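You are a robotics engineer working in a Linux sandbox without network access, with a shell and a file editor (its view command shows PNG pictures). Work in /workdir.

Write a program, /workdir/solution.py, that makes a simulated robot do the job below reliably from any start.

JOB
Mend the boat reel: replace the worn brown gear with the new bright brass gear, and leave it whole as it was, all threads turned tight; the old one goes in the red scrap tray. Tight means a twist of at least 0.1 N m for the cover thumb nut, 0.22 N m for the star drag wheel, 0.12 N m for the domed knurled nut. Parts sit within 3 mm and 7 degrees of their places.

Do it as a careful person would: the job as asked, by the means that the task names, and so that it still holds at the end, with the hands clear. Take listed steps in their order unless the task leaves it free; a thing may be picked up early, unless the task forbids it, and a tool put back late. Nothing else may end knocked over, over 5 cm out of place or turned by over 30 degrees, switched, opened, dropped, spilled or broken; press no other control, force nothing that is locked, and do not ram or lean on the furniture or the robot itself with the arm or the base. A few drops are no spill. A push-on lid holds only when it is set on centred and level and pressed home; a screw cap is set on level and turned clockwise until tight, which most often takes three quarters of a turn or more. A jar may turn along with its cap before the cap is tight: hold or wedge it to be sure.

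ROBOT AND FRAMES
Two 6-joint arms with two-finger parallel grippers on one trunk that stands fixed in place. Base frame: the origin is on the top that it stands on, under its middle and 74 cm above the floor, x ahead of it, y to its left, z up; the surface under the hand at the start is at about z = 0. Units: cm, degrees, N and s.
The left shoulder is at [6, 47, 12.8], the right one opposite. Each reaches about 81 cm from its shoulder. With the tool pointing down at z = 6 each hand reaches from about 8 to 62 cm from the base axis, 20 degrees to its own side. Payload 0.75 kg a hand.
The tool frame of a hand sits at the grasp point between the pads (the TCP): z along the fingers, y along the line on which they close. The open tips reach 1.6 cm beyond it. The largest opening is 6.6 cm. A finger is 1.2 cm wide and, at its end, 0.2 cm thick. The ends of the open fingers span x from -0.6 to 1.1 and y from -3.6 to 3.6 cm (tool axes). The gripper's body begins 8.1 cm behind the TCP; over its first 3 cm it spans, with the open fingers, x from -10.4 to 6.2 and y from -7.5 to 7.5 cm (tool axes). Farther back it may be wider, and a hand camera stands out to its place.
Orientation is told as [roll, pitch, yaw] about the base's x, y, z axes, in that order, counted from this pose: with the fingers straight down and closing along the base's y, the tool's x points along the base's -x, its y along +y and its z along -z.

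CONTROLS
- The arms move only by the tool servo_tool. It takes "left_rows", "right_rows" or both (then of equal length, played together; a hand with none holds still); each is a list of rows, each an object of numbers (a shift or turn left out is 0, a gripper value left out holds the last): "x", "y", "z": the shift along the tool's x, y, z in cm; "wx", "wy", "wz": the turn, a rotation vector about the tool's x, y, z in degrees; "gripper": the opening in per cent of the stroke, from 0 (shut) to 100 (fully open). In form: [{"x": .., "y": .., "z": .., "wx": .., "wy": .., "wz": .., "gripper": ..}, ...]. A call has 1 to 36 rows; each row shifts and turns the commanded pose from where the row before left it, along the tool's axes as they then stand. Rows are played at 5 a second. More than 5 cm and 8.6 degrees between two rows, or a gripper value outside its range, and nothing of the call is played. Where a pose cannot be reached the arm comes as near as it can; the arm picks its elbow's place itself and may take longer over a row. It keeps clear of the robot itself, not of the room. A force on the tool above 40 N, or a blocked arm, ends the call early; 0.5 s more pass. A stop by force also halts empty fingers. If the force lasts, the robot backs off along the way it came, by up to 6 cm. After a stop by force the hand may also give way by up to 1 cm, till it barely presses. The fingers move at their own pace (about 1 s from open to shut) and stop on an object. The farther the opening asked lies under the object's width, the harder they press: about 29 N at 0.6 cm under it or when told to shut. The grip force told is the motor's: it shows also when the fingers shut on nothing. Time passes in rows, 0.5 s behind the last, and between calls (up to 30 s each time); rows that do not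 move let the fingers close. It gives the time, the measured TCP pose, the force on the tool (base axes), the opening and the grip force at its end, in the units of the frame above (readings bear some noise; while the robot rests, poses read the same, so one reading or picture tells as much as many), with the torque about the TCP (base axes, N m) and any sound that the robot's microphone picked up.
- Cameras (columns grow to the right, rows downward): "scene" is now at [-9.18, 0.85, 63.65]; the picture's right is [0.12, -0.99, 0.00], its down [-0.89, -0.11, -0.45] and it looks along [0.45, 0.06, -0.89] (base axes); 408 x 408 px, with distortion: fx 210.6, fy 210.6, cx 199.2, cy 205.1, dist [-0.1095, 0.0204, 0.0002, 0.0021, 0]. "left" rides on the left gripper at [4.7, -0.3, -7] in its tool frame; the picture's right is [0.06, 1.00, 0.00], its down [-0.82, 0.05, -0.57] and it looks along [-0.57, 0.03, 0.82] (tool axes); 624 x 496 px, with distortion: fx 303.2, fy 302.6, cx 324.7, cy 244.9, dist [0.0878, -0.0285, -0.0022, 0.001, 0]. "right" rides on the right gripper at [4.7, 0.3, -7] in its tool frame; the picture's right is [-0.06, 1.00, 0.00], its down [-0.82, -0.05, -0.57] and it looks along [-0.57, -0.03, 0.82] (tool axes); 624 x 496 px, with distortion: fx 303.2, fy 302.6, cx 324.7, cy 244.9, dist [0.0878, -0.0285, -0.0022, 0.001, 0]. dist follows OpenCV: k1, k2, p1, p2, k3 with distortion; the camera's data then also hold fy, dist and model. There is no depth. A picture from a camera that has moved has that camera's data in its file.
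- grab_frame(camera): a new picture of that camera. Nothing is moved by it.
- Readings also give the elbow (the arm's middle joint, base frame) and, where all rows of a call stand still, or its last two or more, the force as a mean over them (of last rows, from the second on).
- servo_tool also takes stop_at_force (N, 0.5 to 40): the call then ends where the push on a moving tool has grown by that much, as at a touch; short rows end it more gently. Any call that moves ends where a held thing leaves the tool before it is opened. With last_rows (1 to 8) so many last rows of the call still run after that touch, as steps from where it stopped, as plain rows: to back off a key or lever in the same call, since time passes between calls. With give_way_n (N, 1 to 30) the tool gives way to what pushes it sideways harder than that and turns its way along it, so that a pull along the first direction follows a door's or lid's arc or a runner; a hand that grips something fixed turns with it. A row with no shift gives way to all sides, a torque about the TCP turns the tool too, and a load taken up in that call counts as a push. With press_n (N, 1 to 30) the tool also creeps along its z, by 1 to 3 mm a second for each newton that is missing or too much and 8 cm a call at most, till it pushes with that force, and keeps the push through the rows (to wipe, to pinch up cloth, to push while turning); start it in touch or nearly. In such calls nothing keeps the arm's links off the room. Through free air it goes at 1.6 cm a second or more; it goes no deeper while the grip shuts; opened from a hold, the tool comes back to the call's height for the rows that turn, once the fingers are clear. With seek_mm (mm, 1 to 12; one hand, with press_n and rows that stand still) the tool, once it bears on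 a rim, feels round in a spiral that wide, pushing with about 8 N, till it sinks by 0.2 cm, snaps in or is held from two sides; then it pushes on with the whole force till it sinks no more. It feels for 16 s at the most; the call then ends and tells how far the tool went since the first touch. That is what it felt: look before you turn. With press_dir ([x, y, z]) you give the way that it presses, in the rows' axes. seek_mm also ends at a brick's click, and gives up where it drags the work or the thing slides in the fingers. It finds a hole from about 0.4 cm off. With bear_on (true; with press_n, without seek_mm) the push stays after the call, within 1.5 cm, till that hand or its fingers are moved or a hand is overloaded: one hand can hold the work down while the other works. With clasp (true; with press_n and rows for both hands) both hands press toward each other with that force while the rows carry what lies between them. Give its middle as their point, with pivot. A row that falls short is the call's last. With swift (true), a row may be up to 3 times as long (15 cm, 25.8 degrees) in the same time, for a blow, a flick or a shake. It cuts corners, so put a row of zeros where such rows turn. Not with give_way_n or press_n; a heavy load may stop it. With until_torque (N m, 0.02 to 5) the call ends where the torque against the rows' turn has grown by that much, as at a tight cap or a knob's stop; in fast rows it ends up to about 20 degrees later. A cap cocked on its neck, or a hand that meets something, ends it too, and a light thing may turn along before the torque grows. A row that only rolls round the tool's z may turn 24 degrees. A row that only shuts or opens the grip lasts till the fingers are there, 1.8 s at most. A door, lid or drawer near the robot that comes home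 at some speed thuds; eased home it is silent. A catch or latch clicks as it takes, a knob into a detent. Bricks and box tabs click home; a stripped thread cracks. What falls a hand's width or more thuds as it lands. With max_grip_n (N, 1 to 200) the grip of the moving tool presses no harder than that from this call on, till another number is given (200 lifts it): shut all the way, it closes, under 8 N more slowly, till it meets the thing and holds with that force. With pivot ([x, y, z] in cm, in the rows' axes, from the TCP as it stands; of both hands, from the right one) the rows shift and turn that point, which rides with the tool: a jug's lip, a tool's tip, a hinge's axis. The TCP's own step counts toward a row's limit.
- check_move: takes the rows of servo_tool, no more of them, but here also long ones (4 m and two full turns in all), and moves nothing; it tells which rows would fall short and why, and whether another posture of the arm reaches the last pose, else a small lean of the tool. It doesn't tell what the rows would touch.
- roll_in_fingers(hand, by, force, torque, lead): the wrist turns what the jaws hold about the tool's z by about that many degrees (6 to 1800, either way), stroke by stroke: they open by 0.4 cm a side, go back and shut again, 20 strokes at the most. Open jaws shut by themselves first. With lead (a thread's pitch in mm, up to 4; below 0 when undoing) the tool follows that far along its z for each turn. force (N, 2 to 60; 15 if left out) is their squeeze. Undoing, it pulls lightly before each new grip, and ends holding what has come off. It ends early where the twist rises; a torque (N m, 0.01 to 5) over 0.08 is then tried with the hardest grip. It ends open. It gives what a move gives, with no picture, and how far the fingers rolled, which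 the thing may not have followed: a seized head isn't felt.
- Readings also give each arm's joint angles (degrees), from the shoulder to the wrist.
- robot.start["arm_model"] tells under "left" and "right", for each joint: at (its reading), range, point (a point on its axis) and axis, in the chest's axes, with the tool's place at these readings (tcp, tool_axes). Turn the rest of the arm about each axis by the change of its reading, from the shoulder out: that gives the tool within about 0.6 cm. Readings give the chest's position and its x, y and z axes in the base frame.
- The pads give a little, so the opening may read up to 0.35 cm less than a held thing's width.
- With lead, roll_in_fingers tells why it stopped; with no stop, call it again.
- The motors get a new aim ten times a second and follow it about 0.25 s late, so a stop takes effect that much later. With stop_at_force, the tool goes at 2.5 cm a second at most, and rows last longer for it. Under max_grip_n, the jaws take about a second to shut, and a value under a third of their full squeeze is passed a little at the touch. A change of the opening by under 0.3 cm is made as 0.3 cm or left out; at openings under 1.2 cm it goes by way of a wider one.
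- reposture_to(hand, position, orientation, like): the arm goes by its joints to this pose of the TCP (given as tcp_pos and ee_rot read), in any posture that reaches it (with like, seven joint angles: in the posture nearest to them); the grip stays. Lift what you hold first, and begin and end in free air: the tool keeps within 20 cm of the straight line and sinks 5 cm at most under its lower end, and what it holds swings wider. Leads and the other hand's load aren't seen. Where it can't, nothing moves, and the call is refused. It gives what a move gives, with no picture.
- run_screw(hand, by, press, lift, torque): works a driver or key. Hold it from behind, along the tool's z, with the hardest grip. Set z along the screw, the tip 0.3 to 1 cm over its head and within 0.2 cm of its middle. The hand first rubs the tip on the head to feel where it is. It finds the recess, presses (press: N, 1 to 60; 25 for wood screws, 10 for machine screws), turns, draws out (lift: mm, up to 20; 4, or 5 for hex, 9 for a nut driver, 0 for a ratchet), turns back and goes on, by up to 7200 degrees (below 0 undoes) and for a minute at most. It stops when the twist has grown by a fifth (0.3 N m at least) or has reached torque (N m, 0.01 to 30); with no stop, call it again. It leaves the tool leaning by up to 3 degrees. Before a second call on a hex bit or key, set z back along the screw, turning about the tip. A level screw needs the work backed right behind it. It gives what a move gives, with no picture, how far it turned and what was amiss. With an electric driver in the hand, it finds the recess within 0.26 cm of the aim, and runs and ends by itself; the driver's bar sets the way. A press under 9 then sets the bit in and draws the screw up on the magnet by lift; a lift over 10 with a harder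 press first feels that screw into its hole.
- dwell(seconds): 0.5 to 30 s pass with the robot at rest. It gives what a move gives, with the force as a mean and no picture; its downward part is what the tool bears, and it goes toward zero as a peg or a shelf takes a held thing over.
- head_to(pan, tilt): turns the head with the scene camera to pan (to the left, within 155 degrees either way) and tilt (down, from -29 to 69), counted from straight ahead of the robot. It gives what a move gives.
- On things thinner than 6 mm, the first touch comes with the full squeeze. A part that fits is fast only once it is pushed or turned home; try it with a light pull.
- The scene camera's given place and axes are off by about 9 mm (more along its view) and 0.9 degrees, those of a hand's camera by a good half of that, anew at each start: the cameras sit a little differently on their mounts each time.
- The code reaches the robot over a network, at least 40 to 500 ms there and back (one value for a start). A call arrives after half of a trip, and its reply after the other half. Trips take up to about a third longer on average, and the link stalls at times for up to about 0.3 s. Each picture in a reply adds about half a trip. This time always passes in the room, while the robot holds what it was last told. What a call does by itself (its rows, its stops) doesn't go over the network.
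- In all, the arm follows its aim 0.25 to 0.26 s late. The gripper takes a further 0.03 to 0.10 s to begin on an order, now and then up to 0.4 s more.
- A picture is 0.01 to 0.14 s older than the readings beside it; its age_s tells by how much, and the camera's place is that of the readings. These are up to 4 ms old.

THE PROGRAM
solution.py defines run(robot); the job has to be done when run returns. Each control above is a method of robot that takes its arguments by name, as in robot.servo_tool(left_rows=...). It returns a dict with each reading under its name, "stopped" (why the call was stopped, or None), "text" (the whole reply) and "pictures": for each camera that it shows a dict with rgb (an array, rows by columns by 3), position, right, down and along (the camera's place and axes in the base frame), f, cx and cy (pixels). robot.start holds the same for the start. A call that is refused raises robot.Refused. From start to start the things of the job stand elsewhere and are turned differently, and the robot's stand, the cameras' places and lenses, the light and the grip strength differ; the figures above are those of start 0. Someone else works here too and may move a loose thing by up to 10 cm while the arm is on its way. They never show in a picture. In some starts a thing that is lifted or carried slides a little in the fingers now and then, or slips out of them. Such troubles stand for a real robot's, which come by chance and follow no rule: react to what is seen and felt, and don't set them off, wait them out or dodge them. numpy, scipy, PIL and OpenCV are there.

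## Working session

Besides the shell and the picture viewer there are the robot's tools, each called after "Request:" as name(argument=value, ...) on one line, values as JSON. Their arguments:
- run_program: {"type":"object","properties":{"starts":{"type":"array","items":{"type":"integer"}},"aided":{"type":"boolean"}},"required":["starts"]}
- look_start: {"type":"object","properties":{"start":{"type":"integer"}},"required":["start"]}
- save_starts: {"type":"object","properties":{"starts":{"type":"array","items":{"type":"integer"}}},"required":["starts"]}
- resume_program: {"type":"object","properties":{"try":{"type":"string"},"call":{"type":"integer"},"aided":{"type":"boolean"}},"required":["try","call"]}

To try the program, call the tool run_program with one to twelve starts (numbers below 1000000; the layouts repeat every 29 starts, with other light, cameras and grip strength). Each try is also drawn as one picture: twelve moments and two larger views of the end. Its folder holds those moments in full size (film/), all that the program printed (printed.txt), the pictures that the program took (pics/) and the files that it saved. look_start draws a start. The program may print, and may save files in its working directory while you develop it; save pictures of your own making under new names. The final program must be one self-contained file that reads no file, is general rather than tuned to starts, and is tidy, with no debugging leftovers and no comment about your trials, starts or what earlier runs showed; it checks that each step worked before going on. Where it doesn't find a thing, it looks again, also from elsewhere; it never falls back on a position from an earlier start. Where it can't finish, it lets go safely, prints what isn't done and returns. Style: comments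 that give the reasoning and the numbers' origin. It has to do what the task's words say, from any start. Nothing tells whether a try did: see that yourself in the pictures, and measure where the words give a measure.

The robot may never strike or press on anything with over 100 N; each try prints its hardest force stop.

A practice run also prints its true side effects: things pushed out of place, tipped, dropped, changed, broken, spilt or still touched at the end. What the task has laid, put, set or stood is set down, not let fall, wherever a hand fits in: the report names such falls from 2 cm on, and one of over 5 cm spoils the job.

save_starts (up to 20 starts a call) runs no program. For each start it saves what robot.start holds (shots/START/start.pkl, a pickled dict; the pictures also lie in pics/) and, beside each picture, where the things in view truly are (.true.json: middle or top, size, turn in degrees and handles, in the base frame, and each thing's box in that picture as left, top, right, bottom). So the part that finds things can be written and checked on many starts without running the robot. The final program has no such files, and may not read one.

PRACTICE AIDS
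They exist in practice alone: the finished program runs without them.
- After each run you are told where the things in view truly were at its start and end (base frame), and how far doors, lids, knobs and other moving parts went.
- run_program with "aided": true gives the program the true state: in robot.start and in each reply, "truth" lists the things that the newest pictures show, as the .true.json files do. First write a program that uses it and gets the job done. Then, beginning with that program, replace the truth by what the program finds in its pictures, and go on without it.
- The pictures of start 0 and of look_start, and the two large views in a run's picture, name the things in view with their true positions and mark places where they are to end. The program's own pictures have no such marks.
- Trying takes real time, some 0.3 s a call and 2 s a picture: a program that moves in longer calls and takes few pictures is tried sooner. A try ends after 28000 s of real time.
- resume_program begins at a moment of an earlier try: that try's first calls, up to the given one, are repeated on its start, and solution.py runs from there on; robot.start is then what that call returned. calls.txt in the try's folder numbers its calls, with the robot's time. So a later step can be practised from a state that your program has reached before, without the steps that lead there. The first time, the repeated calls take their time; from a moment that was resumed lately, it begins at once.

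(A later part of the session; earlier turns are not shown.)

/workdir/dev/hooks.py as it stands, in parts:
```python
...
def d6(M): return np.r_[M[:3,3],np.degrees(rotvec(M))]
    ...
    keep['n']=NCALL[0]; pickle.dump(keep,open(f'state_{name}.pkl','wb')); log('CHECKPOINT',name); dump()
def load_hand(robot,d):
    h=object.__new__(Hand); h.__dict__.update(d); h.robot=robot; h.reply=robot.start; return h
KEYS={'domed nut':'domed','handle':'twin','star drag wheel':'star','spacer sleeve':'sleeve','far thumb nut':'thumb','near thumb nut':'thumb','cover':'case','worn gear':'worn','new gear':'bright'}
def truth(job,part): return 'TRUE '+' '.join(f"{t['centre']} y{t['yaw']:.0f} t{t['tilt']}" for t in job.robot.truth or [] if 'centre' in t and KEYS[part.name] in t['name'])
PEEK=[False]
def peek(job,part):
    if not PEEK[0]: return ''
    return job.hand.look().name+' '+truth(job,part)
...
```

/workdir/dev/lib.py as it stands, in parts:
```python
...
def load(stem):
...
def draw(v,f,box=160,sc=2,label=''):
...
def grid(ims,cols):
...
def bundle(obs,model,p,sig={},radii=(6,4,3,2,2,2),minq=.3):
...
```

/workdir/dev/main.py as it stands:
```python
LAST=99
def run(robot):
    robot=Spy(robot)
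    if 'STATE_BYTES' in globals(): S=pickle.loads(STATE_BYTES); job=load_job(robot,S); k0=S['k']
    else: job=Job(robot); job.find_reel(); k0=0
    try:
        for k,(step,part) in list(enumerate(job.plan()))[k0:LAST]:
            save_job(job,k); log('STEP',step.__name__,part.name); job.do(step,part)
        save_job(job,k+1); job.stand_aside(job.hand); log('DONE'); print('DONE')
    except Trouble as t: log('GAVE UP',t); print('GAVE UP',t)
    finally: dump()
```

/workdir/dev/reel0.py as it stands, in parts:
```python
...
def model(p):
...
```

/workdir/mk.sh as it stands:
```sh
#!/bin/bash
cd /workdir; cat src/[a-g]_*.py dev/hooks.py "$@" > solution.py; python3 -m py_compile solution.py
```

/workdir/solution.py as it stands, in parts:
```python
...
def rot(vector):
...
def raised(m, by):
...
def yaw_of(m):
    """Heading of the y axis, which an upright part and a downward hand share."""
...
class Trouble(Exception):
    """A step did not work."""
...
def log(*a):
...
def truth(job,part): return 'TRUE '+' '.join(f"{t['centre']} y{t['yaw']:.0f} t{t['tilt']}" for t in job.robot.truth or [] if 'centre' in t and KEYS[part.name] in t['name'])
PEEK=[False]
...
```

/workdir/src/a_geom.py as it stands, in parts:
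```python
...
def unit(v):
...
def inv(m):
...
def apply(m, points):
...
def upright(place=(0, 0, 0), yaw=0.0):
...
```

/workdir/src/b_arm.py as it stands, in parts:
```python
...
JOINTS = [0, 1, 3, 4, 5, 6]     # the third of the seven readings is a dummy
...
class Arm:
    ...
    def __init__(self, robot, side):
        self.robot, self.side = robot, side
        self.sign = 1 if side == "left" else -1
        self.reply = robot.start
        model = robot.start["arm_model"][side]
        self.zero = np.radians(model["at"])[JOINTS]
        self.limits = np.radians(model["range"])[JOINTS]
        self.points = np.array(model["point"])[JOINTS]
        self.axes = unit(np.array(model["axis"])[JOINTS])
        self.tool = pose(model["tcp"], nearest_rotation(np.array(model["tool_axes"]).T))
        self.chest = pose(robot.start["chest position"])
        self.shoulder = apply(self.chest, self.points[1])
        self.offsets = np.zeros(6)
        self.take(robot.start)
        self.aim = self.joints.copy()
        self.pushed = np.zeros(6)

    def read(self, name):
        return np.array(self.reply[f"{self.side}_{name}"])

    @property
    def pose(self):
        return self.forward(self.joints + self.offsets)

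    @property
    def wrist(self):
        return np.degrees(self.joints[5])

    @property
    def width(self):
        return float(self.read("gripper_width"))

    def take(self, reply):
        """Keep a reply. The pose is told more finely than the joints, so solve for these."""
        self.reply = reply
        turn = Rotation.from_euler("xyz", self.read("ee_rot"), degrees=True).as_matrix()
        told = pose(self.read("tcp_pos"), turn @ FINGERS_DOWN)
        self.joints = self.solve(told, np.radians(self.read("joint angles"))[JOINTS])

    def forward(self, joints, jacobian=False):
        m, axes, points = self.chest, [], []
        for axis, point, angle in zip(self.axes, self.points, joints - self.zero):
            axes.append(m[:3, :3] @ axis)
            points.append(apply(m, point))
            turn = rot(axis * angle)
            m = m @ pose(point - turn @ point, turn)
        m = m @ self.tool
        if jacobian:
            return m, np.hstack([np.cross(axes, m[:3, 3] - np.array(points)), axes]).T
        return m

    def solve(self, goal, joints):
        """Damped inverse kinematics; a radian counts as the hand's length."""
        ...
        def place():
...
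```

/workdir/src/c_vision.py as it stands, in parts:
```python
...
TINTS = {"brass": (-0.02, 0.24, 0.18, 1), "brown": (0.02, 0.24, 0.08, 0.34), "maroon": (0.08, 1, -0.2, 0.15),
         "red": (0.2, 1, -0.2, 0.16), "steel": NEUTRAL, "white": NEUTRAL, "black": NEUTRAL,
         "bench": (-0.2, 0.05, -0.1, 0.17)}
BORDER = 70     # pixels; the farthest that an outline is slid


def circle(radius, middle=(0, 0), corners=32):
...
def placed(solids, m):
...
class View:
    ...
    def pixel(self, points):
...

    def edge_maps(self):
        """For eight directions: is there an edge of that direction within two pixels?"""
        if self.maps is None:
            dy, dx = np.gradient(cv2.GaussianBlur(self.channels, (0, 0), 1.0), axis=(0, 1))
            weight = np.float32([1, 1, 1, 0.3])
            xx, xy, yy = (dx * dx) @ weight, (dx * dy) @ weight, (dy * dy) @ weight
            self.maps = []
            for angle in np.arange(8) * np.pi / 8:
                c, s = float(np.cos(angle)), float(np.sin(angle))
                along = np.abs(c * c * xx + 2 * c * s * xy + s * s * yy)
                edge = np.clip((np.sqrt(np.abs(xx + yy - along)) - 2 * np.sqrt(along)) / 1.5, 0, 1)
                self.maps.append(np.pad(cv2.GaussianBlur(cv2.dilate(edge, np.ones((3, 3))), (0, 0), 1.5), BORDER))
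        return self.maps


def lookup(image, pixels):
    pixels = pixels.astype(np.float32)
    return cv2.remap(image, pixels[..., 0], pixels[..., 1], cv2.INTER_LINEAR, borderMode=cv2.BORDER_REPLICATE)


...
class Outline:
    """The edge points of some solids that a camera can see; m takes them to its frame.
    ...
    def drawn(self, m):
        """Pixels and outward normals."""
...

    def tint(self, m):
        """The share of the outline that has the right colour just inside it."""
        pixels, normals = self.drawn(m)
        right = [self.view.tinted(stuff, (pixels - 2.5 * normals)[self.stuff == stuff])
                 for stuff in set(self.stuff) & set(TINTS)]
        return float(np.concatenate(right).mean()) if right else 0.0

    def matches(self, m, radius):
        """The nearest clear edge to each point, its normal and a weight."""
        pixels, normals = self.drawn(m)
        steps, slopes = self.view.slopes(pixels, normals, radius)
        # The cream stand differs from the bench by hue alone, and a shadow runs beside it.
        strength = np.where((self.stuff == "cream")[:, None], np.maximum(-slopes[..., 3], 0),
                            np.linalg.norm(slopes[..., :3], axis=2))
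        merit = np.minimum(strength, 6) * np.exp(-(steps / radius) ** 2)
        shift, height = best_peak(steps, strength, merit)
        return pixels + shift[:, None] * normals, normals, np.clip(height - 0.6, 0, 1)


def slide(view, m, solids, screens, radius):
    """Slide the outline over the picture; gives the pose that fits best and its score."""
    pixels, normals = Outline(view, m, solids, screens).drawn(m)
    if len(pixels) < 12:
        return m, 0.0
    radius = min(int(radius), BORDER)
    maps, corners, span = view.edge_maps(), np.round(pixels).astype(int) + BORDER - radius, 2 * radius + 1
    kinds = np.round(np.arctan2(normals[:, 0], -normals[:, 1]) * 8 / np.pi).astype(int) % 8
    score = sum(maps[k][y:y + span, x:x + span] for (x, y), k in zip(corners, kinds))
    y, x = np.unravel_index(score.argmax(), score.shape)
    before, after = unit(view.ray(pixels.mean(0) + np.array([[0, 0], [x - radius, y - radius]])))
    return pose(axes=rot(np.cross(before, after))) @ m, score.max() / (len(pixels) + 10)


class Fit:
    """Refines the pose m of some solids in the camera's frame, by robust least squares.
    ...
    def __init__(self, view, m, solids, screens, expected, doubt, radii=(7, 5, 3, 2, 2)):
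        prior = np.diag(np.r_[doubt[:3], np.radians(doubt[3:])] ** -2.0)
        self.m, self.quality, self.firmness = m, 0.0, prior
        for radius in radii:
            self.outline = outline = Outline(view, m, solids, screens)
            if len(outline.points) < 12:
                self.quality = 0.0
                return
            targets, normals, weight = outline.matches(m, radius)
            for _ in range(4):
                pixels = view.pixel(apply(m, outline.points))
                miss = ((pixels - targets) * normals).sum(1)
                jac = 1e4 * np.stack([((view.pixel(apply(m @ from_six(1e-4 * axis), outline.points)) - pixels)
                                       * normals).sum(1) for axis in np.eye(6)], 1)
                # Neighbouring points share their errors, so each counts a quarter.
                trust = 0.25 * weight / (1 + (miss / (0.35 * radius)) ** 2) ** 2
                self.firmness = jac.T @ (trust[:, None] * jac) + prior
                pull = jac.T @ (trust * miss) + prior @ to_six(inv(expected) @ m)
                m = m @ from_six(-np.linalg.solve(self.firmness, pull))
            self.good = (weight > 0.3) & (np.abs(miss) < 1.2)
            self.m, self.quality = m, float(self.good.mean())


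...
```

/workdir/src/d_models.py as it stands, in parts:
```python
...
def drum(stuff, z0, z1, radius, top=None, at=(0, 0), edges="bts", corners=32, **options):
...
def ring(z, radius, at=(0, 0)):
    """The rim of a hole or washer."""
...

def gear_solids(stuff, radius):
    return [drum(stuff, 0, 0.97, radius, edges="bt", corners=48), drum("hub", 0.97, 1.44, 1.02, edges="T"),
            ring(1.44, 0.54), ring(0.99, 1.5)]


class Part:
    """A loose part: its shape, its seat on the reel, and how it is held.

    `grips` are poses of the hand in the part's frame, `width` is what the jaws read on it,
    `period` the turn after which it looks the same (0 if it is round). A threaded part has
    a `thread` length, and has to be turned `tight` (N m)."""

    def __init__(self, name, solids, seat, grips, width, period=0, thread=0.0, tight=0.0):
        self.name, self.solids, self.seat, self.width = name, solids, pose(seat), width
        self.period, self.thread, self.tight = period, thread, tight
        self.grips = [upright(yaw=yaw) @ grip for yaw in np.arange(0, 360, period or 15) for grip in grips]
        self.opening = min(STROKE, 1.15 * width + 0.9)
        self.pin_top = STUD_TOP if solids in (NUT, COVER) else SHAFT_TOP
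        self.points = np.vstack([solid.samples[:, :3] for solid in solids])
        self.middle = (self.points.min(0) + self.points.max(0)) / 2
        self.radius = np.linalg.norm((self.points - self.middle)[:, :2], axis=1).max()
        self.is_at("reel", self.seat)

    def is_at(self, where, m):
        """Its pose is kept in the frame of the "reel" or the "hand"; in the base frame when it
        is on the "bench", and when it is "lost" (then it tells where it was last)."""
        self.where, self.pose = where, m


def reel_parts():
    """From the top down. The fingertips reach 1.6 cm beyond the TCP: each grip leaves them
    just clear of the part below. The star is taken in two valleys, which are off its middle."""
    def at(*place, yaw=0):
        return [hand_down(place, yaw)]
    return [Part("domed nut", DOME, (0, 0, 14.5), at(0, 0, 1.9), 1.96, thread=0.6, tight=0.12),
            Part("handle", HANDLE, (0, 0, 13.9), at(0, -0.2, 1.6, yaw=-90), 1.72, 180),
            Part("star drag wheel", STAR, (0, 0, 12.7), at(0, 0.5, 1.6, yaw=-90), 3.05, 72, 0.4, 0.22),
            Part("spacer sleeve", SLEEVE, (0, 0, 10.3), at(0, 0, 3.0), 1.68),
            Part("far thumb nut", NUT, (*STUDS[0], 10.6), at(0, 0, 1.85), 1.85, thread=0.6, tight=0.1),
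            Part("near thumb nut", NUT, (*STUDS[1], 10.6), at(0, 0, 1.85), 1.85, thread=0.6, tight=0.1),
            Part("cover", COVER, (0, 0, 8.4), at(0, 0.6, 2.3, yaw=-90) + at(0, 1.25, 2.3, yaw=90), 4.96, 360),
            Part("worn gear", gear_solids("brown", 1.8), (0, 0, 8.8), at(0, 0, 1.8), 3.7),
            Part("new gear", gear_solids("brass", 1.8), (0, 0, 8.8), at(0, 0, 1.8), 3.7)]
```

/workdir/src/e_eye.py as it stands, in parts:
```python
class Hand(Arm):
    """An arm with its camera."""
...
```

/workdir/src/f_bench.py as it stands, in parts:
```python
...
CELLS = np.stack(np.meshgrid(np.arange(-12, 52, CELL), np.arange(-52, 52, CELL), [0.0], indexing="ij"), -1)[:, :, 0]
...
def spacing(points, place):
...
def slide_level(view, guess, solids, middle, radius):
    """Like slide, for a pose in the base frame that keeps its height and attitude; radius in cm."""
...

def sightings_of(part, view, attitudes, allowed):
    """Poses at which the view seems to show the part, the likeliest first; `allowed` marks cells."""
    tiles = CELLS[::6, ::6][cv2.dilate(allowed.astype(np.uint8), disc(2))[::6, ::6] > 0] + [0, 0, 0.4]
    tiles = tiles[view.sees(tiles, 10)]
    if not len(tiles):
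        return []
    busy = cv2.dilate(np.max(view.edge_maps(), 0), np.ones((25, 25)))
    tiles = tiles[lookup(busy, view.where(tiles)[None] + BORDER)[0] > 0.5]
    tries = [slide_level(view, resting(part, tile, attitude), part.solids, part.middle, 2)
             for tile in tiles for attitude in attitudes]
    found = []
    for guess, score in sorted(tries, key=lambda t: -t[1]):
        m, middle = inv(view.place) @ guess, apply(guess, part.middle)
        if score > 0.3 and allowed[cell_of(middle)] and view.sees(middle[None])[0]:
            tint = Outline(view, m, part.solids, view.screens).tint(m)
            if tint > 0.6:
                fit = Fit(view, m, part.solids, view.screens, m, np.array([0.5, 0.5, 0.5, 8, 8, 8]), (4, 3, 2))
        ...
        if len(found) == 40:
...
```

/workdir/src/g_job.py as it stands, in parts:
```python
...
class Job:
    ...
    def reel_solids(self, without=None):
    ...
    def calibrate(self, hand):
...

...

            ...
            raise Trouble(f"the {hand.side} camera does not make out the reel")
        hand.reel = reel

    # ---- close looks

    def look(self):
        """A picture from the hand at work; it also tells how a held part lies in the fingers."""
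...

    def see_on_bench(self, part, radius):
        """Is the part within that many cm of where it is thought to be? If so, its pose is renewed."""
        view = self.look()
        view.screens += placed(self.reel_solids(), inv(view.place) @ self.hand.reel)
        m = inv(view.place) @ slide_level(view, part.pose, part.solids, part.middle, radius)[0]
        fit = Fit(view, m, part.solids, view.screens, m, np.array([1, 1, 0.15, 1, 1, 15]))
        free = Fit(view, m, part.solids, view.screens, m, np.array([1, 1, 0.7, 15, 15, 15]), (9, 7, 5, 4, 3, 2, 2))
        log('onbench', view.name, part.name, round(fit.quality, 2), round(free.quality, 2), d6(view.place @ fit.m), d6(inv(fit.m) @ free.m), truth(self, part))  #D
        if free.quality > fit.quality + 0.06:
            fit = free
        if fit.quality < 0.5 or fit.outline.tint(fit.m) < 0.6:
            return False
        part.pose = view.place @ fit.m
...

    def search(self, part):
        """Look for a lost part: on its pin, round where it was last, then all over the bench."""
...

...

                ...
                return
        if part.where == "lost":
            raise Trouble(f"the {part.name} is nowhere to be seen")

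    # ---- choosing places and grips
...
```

```bash
cd /workdir && python3 dev/mont.py m.png 2 1 runs/029_start0/p0641.png runs/029_start0/p0646.png runs/029_start0/p0652.png runs/029_start0/p0649.png; cat dev/m2.py | head -40
```

```text
exec(open('/workdir/dev/lib.py').read())
def ring(z,r,mid=(0,0),n=20): return Solid('hole',z-.01,z,circle(r,mid,n),edges='T')
def hull(*c):
    from scipy.spatial import ConvexHull
    P=np.vstack(c); return P[ConvexHull(P).vertices]
def arc(r,mid,a0,a1,n): a=np.radians(np.linspace(a0,a1,n)); return np.c_[np.cos(a),np.sin(a)]*r+mid
def dome(p): return [Solid('gold',p['z0'],p['z1'],circle(p['r']),per_upright=5),Solid('gold',p['z1'],1.5,circle(p['r']),circle(p['r2']),edges='ts')]
def nut(p): return [Solid('steel',p['z0'],p['z1'],circle(p['r']),edges='bTs'),ring(p['z1'],p['h'],n=12)]
def sleeve(p): return [Solid('white',p['z0'],p['z1'],circle(p['r']),edges='bTs',per_upright=6),ring(p['z1'],p['h'])]
def handle(p):
    S=[Solid("steel",p['b0'],p['b1'],box(-p['w'],p['w'],-p['l'],p['l']),edges="bt",per_side=24),Solid('steel',0,p['z1'],circle(p['r']),edges='bT'),ring(p['z1'],p['h'],n=12)]
    for y in(p['y'],-p['y']): S+=[Solid("black",p['k0'],p['k1'],circle(p['r0'],(0,y)),circle(p['r1'],(0,y))),Solid("black",p['k1'],3.3,circle(p['r1'],(0,y)),circle(p['r2'],(0,y)),"ts")]
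    return S
def star(p):
    arm=Solid("gold",p['b0'],p['b1'],np.array([[.7,-p['w0']],[p['l'],-p['w1']],[p['l'],p['w1']],[.7,p['w0']]]),edges="bt",per_side=6)
    return [arm.moved(upright(yaw=72*k-90)) for k in range(5)]+[Solid('gold',0,p['z1'],circle(p['r']),edges='bT'),ring(p['z1'],p['h'])]
def cover(p):
    def plan(inset): return np.vstack([arc(p['R']-inset,(0,0),-172,-8,24),arc(p['r']-inset,(2.1,4.13),-8,90,7),arc(p['r']-inset,(-2.1,4.13),90,188,7)])
    return [Solid('maroon',0,p['z1'],plan(0),edges='bts',per_side=3),Solid('maroon',p['z1'],2.2,plan(0),plan(p['i']),edges='t',per_side=3),Solid('steel',2.2,p['z2'],circle(p['c']),edges='T'),ring(p['z2'],p['h'])]+[ring(2.2,p['s'],(x,4.13),12) for x in(2.1,-2.1)]
def old(p): return [Solid('brown',p['z0'],p['z1'],circle(p['R'],corners=48),edges='bt'),Solid('hub',p['z1'],p['z2'],circle(p['r']),edges='T'),ring(p['z2'],p['h']),ring(p['z1']+.02,p['w'],n=32)]
MODELS=dict(dome=(dome,dict(z0=0,z1=1.2,r=1.02,r2=.6),'domed',14.5,.78,(0,0)),nut=(nut,dict(z0=0,z1=1.4,r=.98,h=.29),'thumb',10.6,.7,(0,0)),sleeve=(sleeve,dict(z0=0,z1=2.4,r=.9,h=.55),'sleeve',10.3,1.2,(0,0)),
 handle=(handle,dict(b0=.24,b1=.52,w=.59,l=5.84,z1=.6,r=.9,h=.35,y=5.14,k0=1.08,k1=2.81,r0=.79,r1=1.05,r2=.85),'handle',13.9,1.65,(0,0)),
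 star=(star,dict(b0=.1,b1=.86,w0=.56,w1=.28,l=2.88,z1=1.,r=1.1,h=.62),'star',12.7,.5,(0,-.2)),cover=(cover,dict(R=2.3,r=.78,z1=1.95,i=.25,z2=3.,c=1.35,h=.95,s=.33),'case',8.4,1.5,(0,1.3)),old=(old,dict(z0=0,z1=.9,R=1.82,z2=1.5,r=1.,h=.55,w=1.45),'worn',8.8,.75,(0,0)))
files=sorted(glob.glob('runs/023_start3/p0*.pkl'))[7:]
ims=[]
for name in sys.argv[1:]:
    model,p,key,seat,half,off=MODELS[name]; obs=[]
    for fn in files:
        d=pickle.load(open(fn,'rb'))
        for t in d['truth']:
            if key not in t['name'] or t['tilt']>1: continue
            P=d['reel']@upright(np.array(t['centre'])-[22,-.3,half],t['yaw']+90)@pose([-off[0],-off[1],0]); m=inv(d['place'])@P
            if np.linalg.norm(m[:3,3])>16 or np.hypot(*(inv(d['tool'])@P)[:2,3])>2: continue
            v=load(fn); scr=list(v.fingers)
            if np.hypot(*(inv(d['reel'])@P)[:2,3])<.5 and name!='dome': scr+=placed([Solid('gold',8.8,13.9,circle(.5)),Solid('steel',13.9,15.6,circle(.3))],inv(d['place'])@d['reel'])
            obs.append(dict(v=v,m=slide(v,m,model(p),scr,10)[0],exp=m,doubt=np.array([.1,.1,.05,.7,.7,1]),screens=scr))
    obs=obs[::max(1,len(obs)//14)]
    print(name,end=' '); p=bundle(obs,model,p)
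    ims+=[draw(o['v'],o['f'],130,{'handle':.9,'cover':.9,'star':1.3,'old':1.8}.get(name,2.4)) for o in [obs[int(i)] for i in np.linspace(0,len(obs)-1,6)]]
cv2.imwrite('m.png',grid(ims,6))
```

View /workdir/m.png

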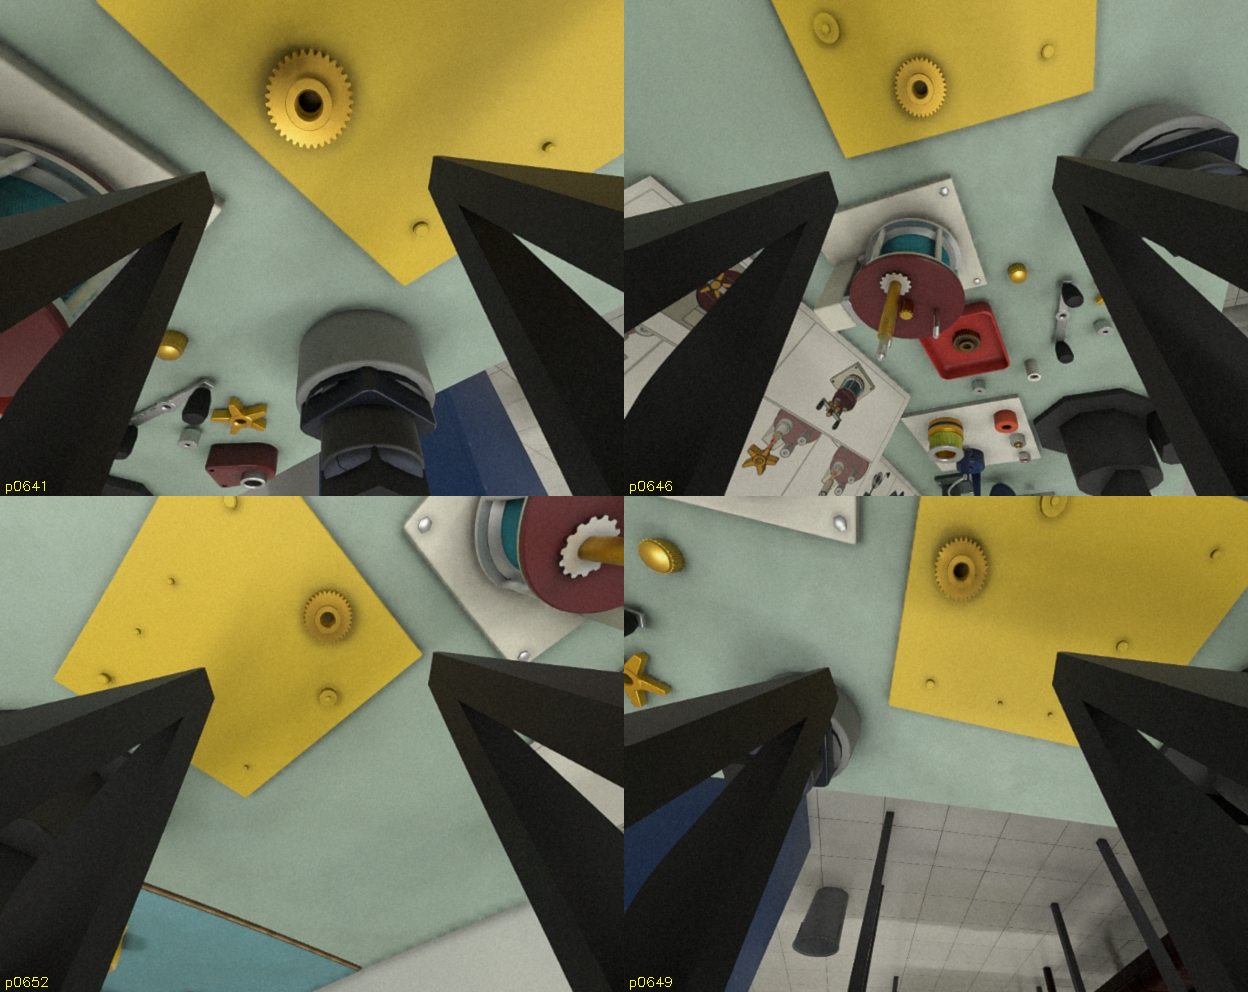

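```bash
cd /workdir && python3 dev/crop.py m.png 5 runs/029_start0/p0641.png,250,40,370,160 runs/029_start0/p0649.png,276,15,396,135; ls runs/029_start0/p06*.png | wc -l; grep -E "worn gear" runs/029_start0/log.txt | cut -c1-200
```

```text
20
[564] STEP scrap worn gear
[570] onpin p0570 worn gear 0.71 [ 0.01  0.01  0.05 -0.03  0.74  2.  ] TRUE [22.0, -0.3, 9.6] y-90 t0
[597] lift worn gear True 3.68 [-5.4 14.7 -8.9]
[599] inhand p0599 worn gear 0.78 [-0.06  0.03 -0.06 -0.04 -0.44  0.  ]
[615] laid worn gear [21.18 18.36  0.37 -0.17 -0.12 13.91]
[616] onbench p0616 worn gear 0.76 0.77 [21.19 18.41  0.39  0.11 -0.05 17.97] [ 0.01 -0.03 -0.09  0.17  0.25 -4.06] TRUE [20.9, 18.1, 1.2] y-78 t0
```

View /workdir/m.png

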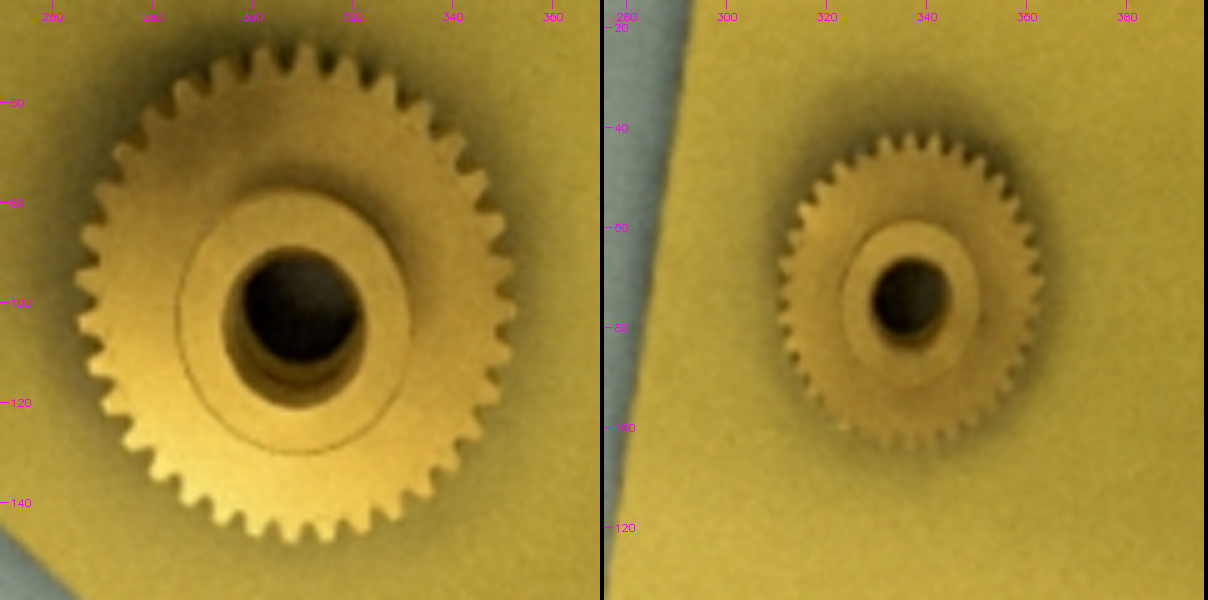

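```bash
cd /workdir && python3 - <<'E'
import re
def sub(f,a,b,n=1):
    s=open(f).read(); assert s.count(a)>=1,(f,a); open(f,'w').write(s.replace(a,b) if n==0 else s.replace(a,b,n))
f='src/c_vision.py'
sub(f,'''         "bench": (-0.2, 0.05, -0.1, 0.17)}
''','''         "bench": (-0.2, 0.05, -0.1, 0.17)}
TINTS["teeth"] = TINTS["brass"]
TOOTH = 0.314   # from one tooth of the new gear to the next (module 1)
''')
sub(f,'''    def edge_maps(self):''','''    def ripple(self, pixels, normals, steps, teeth):
        """At the same steps: how strongly the picture swings along the edge, once a tooth."""
        across = pixels[:, None] + steps[:, None] * normals[:, None]
        wave = sum(np.exp(2j * np.pi * t) * np.cos(np.pi * t / 2) ** 2 * lookup(self.channels, across + t * teeth[:, None])
                   for t in np.arange(-5, 6) / 6)
        return np.linalg.norm(wave[..., :3], axis=2) / 2

    def edge_maps(self):''')
sub(f,'''    def tint(self, m):''','''    def teeth(self, m):
        """Which points lie on teeth big enough to show, and a tooth's step in the picture."""
        step = self.view.pixel(apply(m, self.points + TOOTH * self.along)) - self.view.pixel(apply(m, self.points))
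        shown = (self.stuff == "teeth") & (np.linalg.norm(step, axis=1) > 4.5)
        return shown, step[shown]

    def tint(self, m):''')
sub(f,'''        merit = np.minimum(strength, 6)''','''        shown, teeth = self.teeth(m)
        if shown.any():
            strength[shown] = self.view.ripple(pixels[shown], normals[shown], steps, teeth)
        merit = np.minimum(strength, 6)''')
sub(f,'''    pixels, normals = Outline(view, m, solids, screens).drawn(m)
    if len(pixels) < 12:
        return m, 0.0
''','''    outline = Outline(view, m, solids, screens)
    pixels, normals = outline.drawn(m)
    if len(pixels) < 12:
        return m, 0.0
    shown, teeth = outline.teeth(m)
    normals[shown] = unit(teeth)
''')
f='src/d_models.py'
s=open(f).read()
a=s.index('\n\ndef gear_solids'); b=s.index('\n\nclass Part')
s=s[:a]+'''HUB = [drum("hub", 0.97, 1.44, 1.02, edges="T"), ring(1.44, 0.54)]
WORN_GEAR = [drum("brown", 0, 0.97, 1.8, edges="bt", corners=48), ring(0.99, 1.5)] + HUB
NEW_GEAR = [drum("teeth", 0, 0.97, 1.78, edges="T", corners=36)] + HUB
'''+s[b:]
s=s.replace('gear_solids("brown", 1.8)','WORN_GEAR').replace('gear_solids("brass", 1.8)','NEW_GEAR')
open(f,'w').write(s)
f='src/b_arm.py'
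sub(f,'''        self.zero = np.radians(model["at"])[JOINTS]
        self.limits = np.radians(model["range"])[JOINTS]
        self.points = np.array(model["point"])[JOINTS]
        self.axes = unit(np.array(model["axis"])[JOINTS])
''','''        self.senses = np.array([1, 1, 1, 1, 1, self.sign])     # the right wrist reads the other way round
        self.zero = np.radians(model["at"])[JOINTS] * self.senses
        self.points = np.array(model["point"])[JOINTS]
        self.axes = unit(np.array(model["axis"])[JOINTS]) * self.senses[:, None]
''')
sub(f,'''        self.shoulder = apply(self.chest, self.points[1])
        self.offsets = np.zeros(6)
''','''        self.offsets, self.frame = np.zeros(6), pose()
''')
sub(f,'''    @property
    def wrist(self):''','''    @property
    def shoulder(self):
        return apply(self.frame @ self.chest, self.points[1])

    @property
    def wrist(self):''')
sub(f,'''self.solve(told, np.radians(self.read("joint angles"))[JOINTS])''','''self.solve(self.frame @ told, np.radians(self.read("joint angles"))[JOINTS] * self.senses)''')
sub(f,'''m, axes, points = self.chest, [], []''','''m, axes, points = self.frame @ self.chest, [], []''')
f='src/g_job.py'
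sub(f,'''        hand.reel = reel

''','''        if hand is not self.hands[0]:       # the second arm takes over the first one's frame
            hand.frame, reel = self.reel @ inv(reel), self.reel
        hand.reel = reel

''')
sub('dev/hooks.py','h.__dict__.update(d);','h.frame=pose(); h.senses=np.ones(6); h.__dict__.update(d if d["reel"] is not None else {**Hand(robot_start0(robot,d),d["side"]).__dict__});')
E
python3 - <<'E'
s=open('/workdir/dev/hooks.py').read()
a=s.index('def load_hand'); b=s.index('KEYS=')
s=s[:a]+'''def load_hand(robot,d):
    h=object.__new__(Hand); h.__dict__.update(d); h.robot=robot; h.reply=robot.start
    if 'senses' not in d:
        h.frame=pose(); h.senses=k=np.array([1,1,1,1,1,h.sign]); h.axes=h.axes*k[:,None]
        for n in('zero','joints','aim','pushed','offsets'): setattr(h,n,getattr(h,n)*k)
    return h
'''+s[b:]
open('/workdir/dev/hooks.py','w').write(s)
E
cat > dev/g1.py <<'E'
exec(open('/workdir/dev/lib.py').read())
part=reel_parts()[-1]; ims=[]; obs=[]
for fn in sorted(glob.glob('runs/029_start0/p06[4-7]*.pkl')):
    v=load(fn); P=v.d['reel']@upright([15.8-22,-12.1+.3,.8])
    g,sc=slide_level(v,pose((1.5,-1,-.4))@P,part.solids,part.middle,3); m=inv(v.place)@g
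    f=Fit(v,m,part.solids,v.screens,m,np.array([1,1,.5,1,1,15])); print(fn,round(sc,2),round(f.quality,2),round(f.outline.tint(f.m),2),d6(inv(P)@v.place@f.m),f.outline.teeth(f.m)[0].sum())
    ims.append(draw(v,f,150,2.8)); obs.append(dict(v=v,m=f.m,exp=inv(v.place)@P,doubt=np.array([.3,.3,.15,.7,.7,1]),screens=v.screens))
cv2.imwrite('m.png',grid(ims,4))
E
python3 dev/g1.py
```

```text
runs/029_start0/p0641.pkl 0.28 0.51 1.0 [-0.13  0.12 -0.17  0.05  0.05 -3.68] 36
runs/029_start0/p0646.pkl 0.42 0.65 1.0 [ 0.06  0.07 -0.26  0.05 -0.01 -4.42] 20
runs/029_start0/p0649.pkl 0.29 0.54 1.0 [-0.1   0.11 -0.29  0.01  0.01  1.03] 28
runs/029_start0/p0652.pkl 0.52 0.74 1.0 [-0.04 -0.02 -0.26  0.01 -0.02 -3.01] 0
runs/029_start0/p0664.pkl 0.41 0.65 1.0 [ 0.04  0.08 -0.27 -0.   -0.03 -2.27] 24
runs/029_start0/p0667.pkl 0.32 0.64 1.0 [-0.07  0.04 -0.28 -0.02 -0.01  2.01] 27
runs/029_start0/p0670.pkl 0.54 0.71 1.0 [-0.06 -0.04 -0.26  0.01 -0.02  3.3 ] 0
```

View /workdir/m.png

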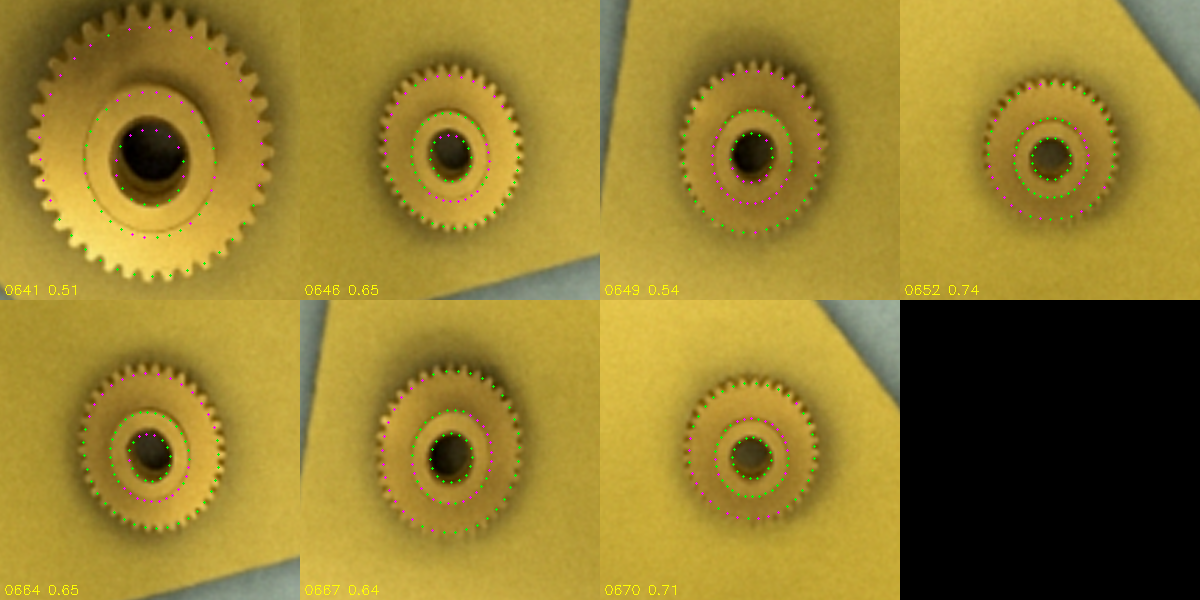

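```bash
cd /workdir && sed -i 's/pose((1.5,-1,-.4))/pose((1.5,-1,0))/' dev/g1.py && cat >> dev/g1.py <<'E'
def model(p): return [drum("teeth",0,p['z1'],p['R'],edges="T",corners=36),drum("hub",p['z1'],p['z2'],p['r'],edges="T"),drum("ring",p['z2']-.01,p['z2'],p['h'],edges='T',corners=24)]
bundle(obs,model,dict(z1=.97,R=1.8,z2=1.44,r=1.02,h=.55))
cv2.imwrite('m.png',grid([draw(o['v'],o['f'],150,2.8) for o in obs],4))
E
python3 dev/g1.py
```

```text
runs/029_start0/p0641.pkl 0.27 0.69 1.0 [-0.05  0.02  0.24  0.01  0.04 -5.2 ] 36
runs/029_start0/p0646.pkl 0.38 0.67 1.0 [ 0.02  0.03  0.1  -0.   -0.05 -1.36] 24
runs/029_start0/p0649.pkl 0.28 0.62 1.0 [-0.    0.1   0.14  0.01 -0.03  4.96] 29
runs/029_start0/p0652.pkl 0.52 0.81 1.0 [-0.11  0.03  0.14 -0.01 -0.03 -2.37] 4
runs/029_start0/p0664.pkl 0.39 0.86 1.0 [-0.07 -0.02  0.15 -0.   -0.04 -4.88] 27
runs/029_start0/p0667.pkl 0.31 0.74 1.0 [-0.03  0.1   0.14  0.03  0.01  4.82] 29
runs/029_start0/p0670.pkl 0.54 0.8 1.0 [-0.12  0.01  0.11 -0.02 -0.04 -1.55] 2
7 q 0.86 dict(z1=1.00,R=1.83,z2=1.45,r=0.96,h=0.55)
```

View /workdir/m.png

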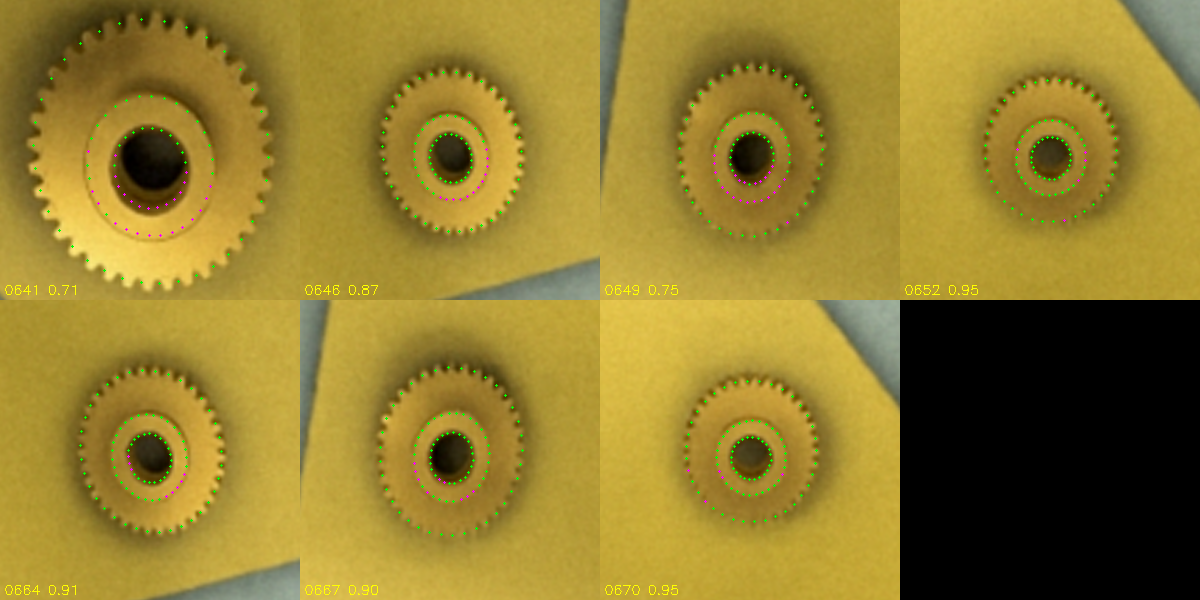

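```bash
cd /workdir && cat > dev/ed.py <<'E'
def sub(f,a,b,n=1):
    f=f if '/' in f else '/workdir/src/'+f
    s=open(f).read(); assert s.count(a)>=1,(f,a); assert n==0 or s.count(a)==1,('many',f,a); open(f,'w').write(s.replace(a,b))
def between(f,a,b,new):
    f=f if '/' in f else '/workdir/src/'+f
    s=open(f).read(); i=s.index(a); j=s.index(b,i+1) if b else len(s); open(f,'w').write(s[:i]+new+s[j:])
E
python3 - <<'E'
exec(open('/workdir/dev/ed.py').read())
sub('d_models.py','''HUB = [drum("hub", 0.97, 1.44, 1.02, edges="T"), ring(1.44, 0.54)]
WORN_GEAR = [drum("brown", 0, 0.97, 1.8, edges="bt", corners=48), ring(0.99, 1.5)] + HUB
NEW_GEAR = [drum("teeth", 0, 0.97, 1.78, edges="T", corners=36)] + HUB
''','''WORN_GEAR = [drum("brown", 0, 0.97, 1.8, edges="bt", corners=48), ring(0.99, 1.5),
             drum("hub", 0.97, 1.44, 1.02, edges="T"), ring(1.44, 0.54)]
NEW_GEAR = [drum("teeth", 0, 1.0, 1.82, edges="T", corners=36), drum("hub", 1.0, 1.48, 0.99, edges="T"), ring(1.48, 0.57)]
''')
sub('c_vision.py','''    shown, teeth = outline.teeth(m)
    normals[shown] = unit(teeth)
''','')
sub('c_vision.py','''    score = sum(maps[k]''','''    kinds[outline.teeth(m)[0]] = 8
    score = sum(maps[k]''')
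between('c_vision.py','    def edge_maps','\n\ndef lookup','''    def edge_maps(self):
        """For eight directions, and then for any: is there such an edge within two pixels?"""
        if self.maps is None:
            dy, dx = np.gradient(cv2.GaussianBlur(self.channels, (0, 0), 1.0), axis=(0, 1))
            weight = np.float32([1, 1, 1, 0.3])
            xx, xy, yy = (dx * dx) @ weight, (dx * dy) @ weight, (dy * dy) @ weight
            edges = []
            for angle in np.arange(8) * np.pi / 8:
                c, s = float(np.cos(angle)), float(np.sin(angle))
                along = np.abs(c * c * xx + 2 * c * s * xy + s * s * yy)
                edges.append(np.sqrt(np.abs(xx + yy - along)) - 2 * np.sqrt(along))
            self.maps = [np.pad(cv2.GaussianBlur(cv2.dilate(np.clip(edge / 1.5, 0, 1), np.ones((3, 3))), (0, 0), 1.5), BORDER)
                         for edge in edges + [np.sqrt(xx + yy) - 0.5]]
        return self.maps
''')
between('g_job.py','    def see_on_bench','    def search','''    def see_on_bench(self, part, radius):
        """Is the part within that many cm of where it is thought to be? If so, its pose is renewed."""
        view = self.look()
        view.screens += placed(self.reel_solids(), inv(view.place) @ self.hand.reel)
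        fit = locate(view, part, radius)
        log('onbench', view.name, part.name, round(fit.quality, 2), d6(view.place @ fit.m), truth(self, part))  #D
        if fit.quality < 0.5 or fit.outline.tint(fit.m) < 0.6:
            return False
        part.pose = view.place @ fit.m
        return True

''')
sub('g_job.py','''        if part.where == "lost":
            raise Trouble(f"the {part.name} is nowhere''','''        if part.where == "lost":
            self.false_leads = []
            raise Trouble(f"the {part.name} is nowhere''')
sub('f_bench.py','''def sightings_of''','''def locate(view, part, radius):
    """The best fit to a loose part near its last pose. If that attitude fits badly, it may lie
    on the bench, on the 8 mm board, or across that board's edge."""
    def fit(guess, *doubt):
        m = inv(view.place) @ slide_level(view, guess, part.solids, part.middle, radius)[0]
        return Fit(view, m, part.solids, view.screens, m, np.array(doubt), (7, 5, 4, 3, 2, 2))
    first = fit(part.pose, 1, 1, 0.2, 1.5, 1.5, 15)
    if first.quality > 0.85:
        return first
    level = upright([*part.pose[:2, 3], 0], yaw_of(part.pose))
    flat = [fit(raised(level, z), 1, 1, 0.2, 1, 1, 15) for z in (0, 0.8)]
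    tilts = [pose((0, 0, 0.55), rot(0.3 * np.r_[axis, 0])) for axis in circle(1, corners=6)]
    leaning = [fit(guess, 1, 1, 0.4, 10, 10, 15) for guess in [part.pose] + [level @ tilt for tilt in tilts]]
    return max([first] + flat + leaning, key=lambda f: f.quality - 0.06 * (f in leaning))


def sightings_of''')
E
cat > dev/g2.py <<'E'
exec(open('/workdir/dev/lib.py').read())
import time
part=reel_parts()[-1]; ims=[]
for fn in sorted(glob.glob('runs/029_start0/p06[4-5]*.pkl')):
    v=load(fn); P=v.d['reel']@upright([15.8-22,-12.1+.3,.8]); part.pose=pose((1.5,-1,-.4))@P; t=time.time()
    f=locate(v,part,3); print(fn,slide_level(v,part.pose,part.solids,part.middle,3)[1],round(f.quality,2),round(f.outline.tint(f.m),2),d6(inv(P)@v.place@f.m),time.time()-t, [(round(s,2),m[:3,3]) for s,m in sightings_of(part,v,[pose()],spacing(CELLS,P[:3,3])<16)[:1]])
E
python3 dev/g2.py; ./mk.sh dev/main.py; cat >> solution.py <<'E'
PEEK[0]=True
def TWISTS(part): return [k*part.tight for k in (1,1.5,2,2.3)]
E
python3 dev/embed.py runs/029_start0/state_8.pkl; nproc
```

```text
runs/029_start0/p0641.pkl 0.5065205 0.73 1.0 [-0.05  0.02  0.02  0.03  0.01  3.47] 0.30577826499938965 [(np.float32(0.51), array([ 17.35, -12.8 ,  -0.6 ]))]
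runs/029_start0/p0646.pkl 0.67331815 0.87 1.0 [ 0.07  0.04 -0.38  0.04 -0.07 -3.23] 0.06377410888671875 [(np.float32(0.67), array([ 17.71, -12.9 ,  -0.6 ]))]
runs/029_start0/p0649.pkl 0.58477867 0.74 1.0 [-0.07  0.07 -0.38  0.07 -0.11  2.26] 0.26126885414123535 [(np.float32(0.6), array([ 17.36, -12.97,  -0.6 ]))]
runs/029_start0/p0652.pkl 0.55745286 0.89 1.0 [ 0.   -0.06 -0.39  0.03 -0.02  0.12] 0.04977250099182129 [(np.float32(0.68), array([ 17.63, -13.2 ,  -0.6 ]))]
2
```

Request:
resume_program(try="029_start0", call=616, aided=true)

```text
start 0: the program ran to its end; ended at 1805 s after 724 calls; force stops 0; side effects: none; picture: runs/030_start0/film.png
truly, at the start (base frame, cm): bright brass gear middle [15.8, -12.1, 1.6], turned -44.0 degrees; gear case cover middle [22.0, 1.0, 9.9], turned -90.0 degrees; twin knob handle middle [22.0, -0.3, 15.6], turned -90.0 degrees; cover thumb nut middle [24.1, 3.8, 11.3], turned -90.0 degrees; cover thumb nut middle [19.9, 3.8, 11.3], turned -90.0 degrees; star drag wheel middle [22.0, -0.5, 13.2], turned -90.0 degrees; domed knurled nut middle [22.0, -0.3, 15.3], turned -90.0 degrees; red scrap tray top [21.3, 18.0, 0.4], turned -90.0 degrees; leaflet middle [46.6, 9.9, 13.3], turned -79.0 degrees; red scrap tray middle [21.3, 18.0, 1.1], turned -90.0 degrees; surf reel spool middle [30.8, 38.8, 3.0], turned -90.0 degrees; yellow parts board middle [12.9, -20.7, 0.9], turned -94.0 degrees; clutch hood middle [20.3, 38.5, 1.7], turned -90.0 degrees; white parts board middle [27.2, 45.0, 0.8], turned -90.0 degrees; roller clutch middle [19.8, 46.2, 1.6], turned -90.0 degrees; surf reel rotor middle [30.6, 50.5, 3.7], turned -90.0 degrees
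truly, at the end (base frame, cm): gear case cover middle [22.0, 0.9, 9.9], turned -90.0 degrees; twin knob handle middle [22.0, -0.2, 15.6], turned -90.0 degrees; cover thumb nut middle [24.1, 3.8, 11.3], turned 34.0 degrees; cover thumb nut middle [19.9, 3.8, 11.3], turned 106.0 degrees; star drag wheel middle [21.9, -0.1, 13.2], turned 122.0 degrees; domed knurled nut middle [6.0, 0.2, 0.8], turned 46.0 degrees; worn brown gear middle [20.9, 18.1, 1.2], turned -78.0 degrees; red scrap tray top [21.3, 18.0, 0.4], turned -90.0 degrees; yellow parts board middle [12.9, -20.7, 0.9], turned -94.0 degrees; red scrap tray middle [21.3, 18.0, 1.1], turned -90.0 degrees; leaflet middle [46.6, 9.9, 13.3], turned -79.0 degrees; clutch hood middle [20.3, 38.5, 1.7], turned -90.0 degrees
GAVE UP the left arm was stopped on its way (out of reach)
```

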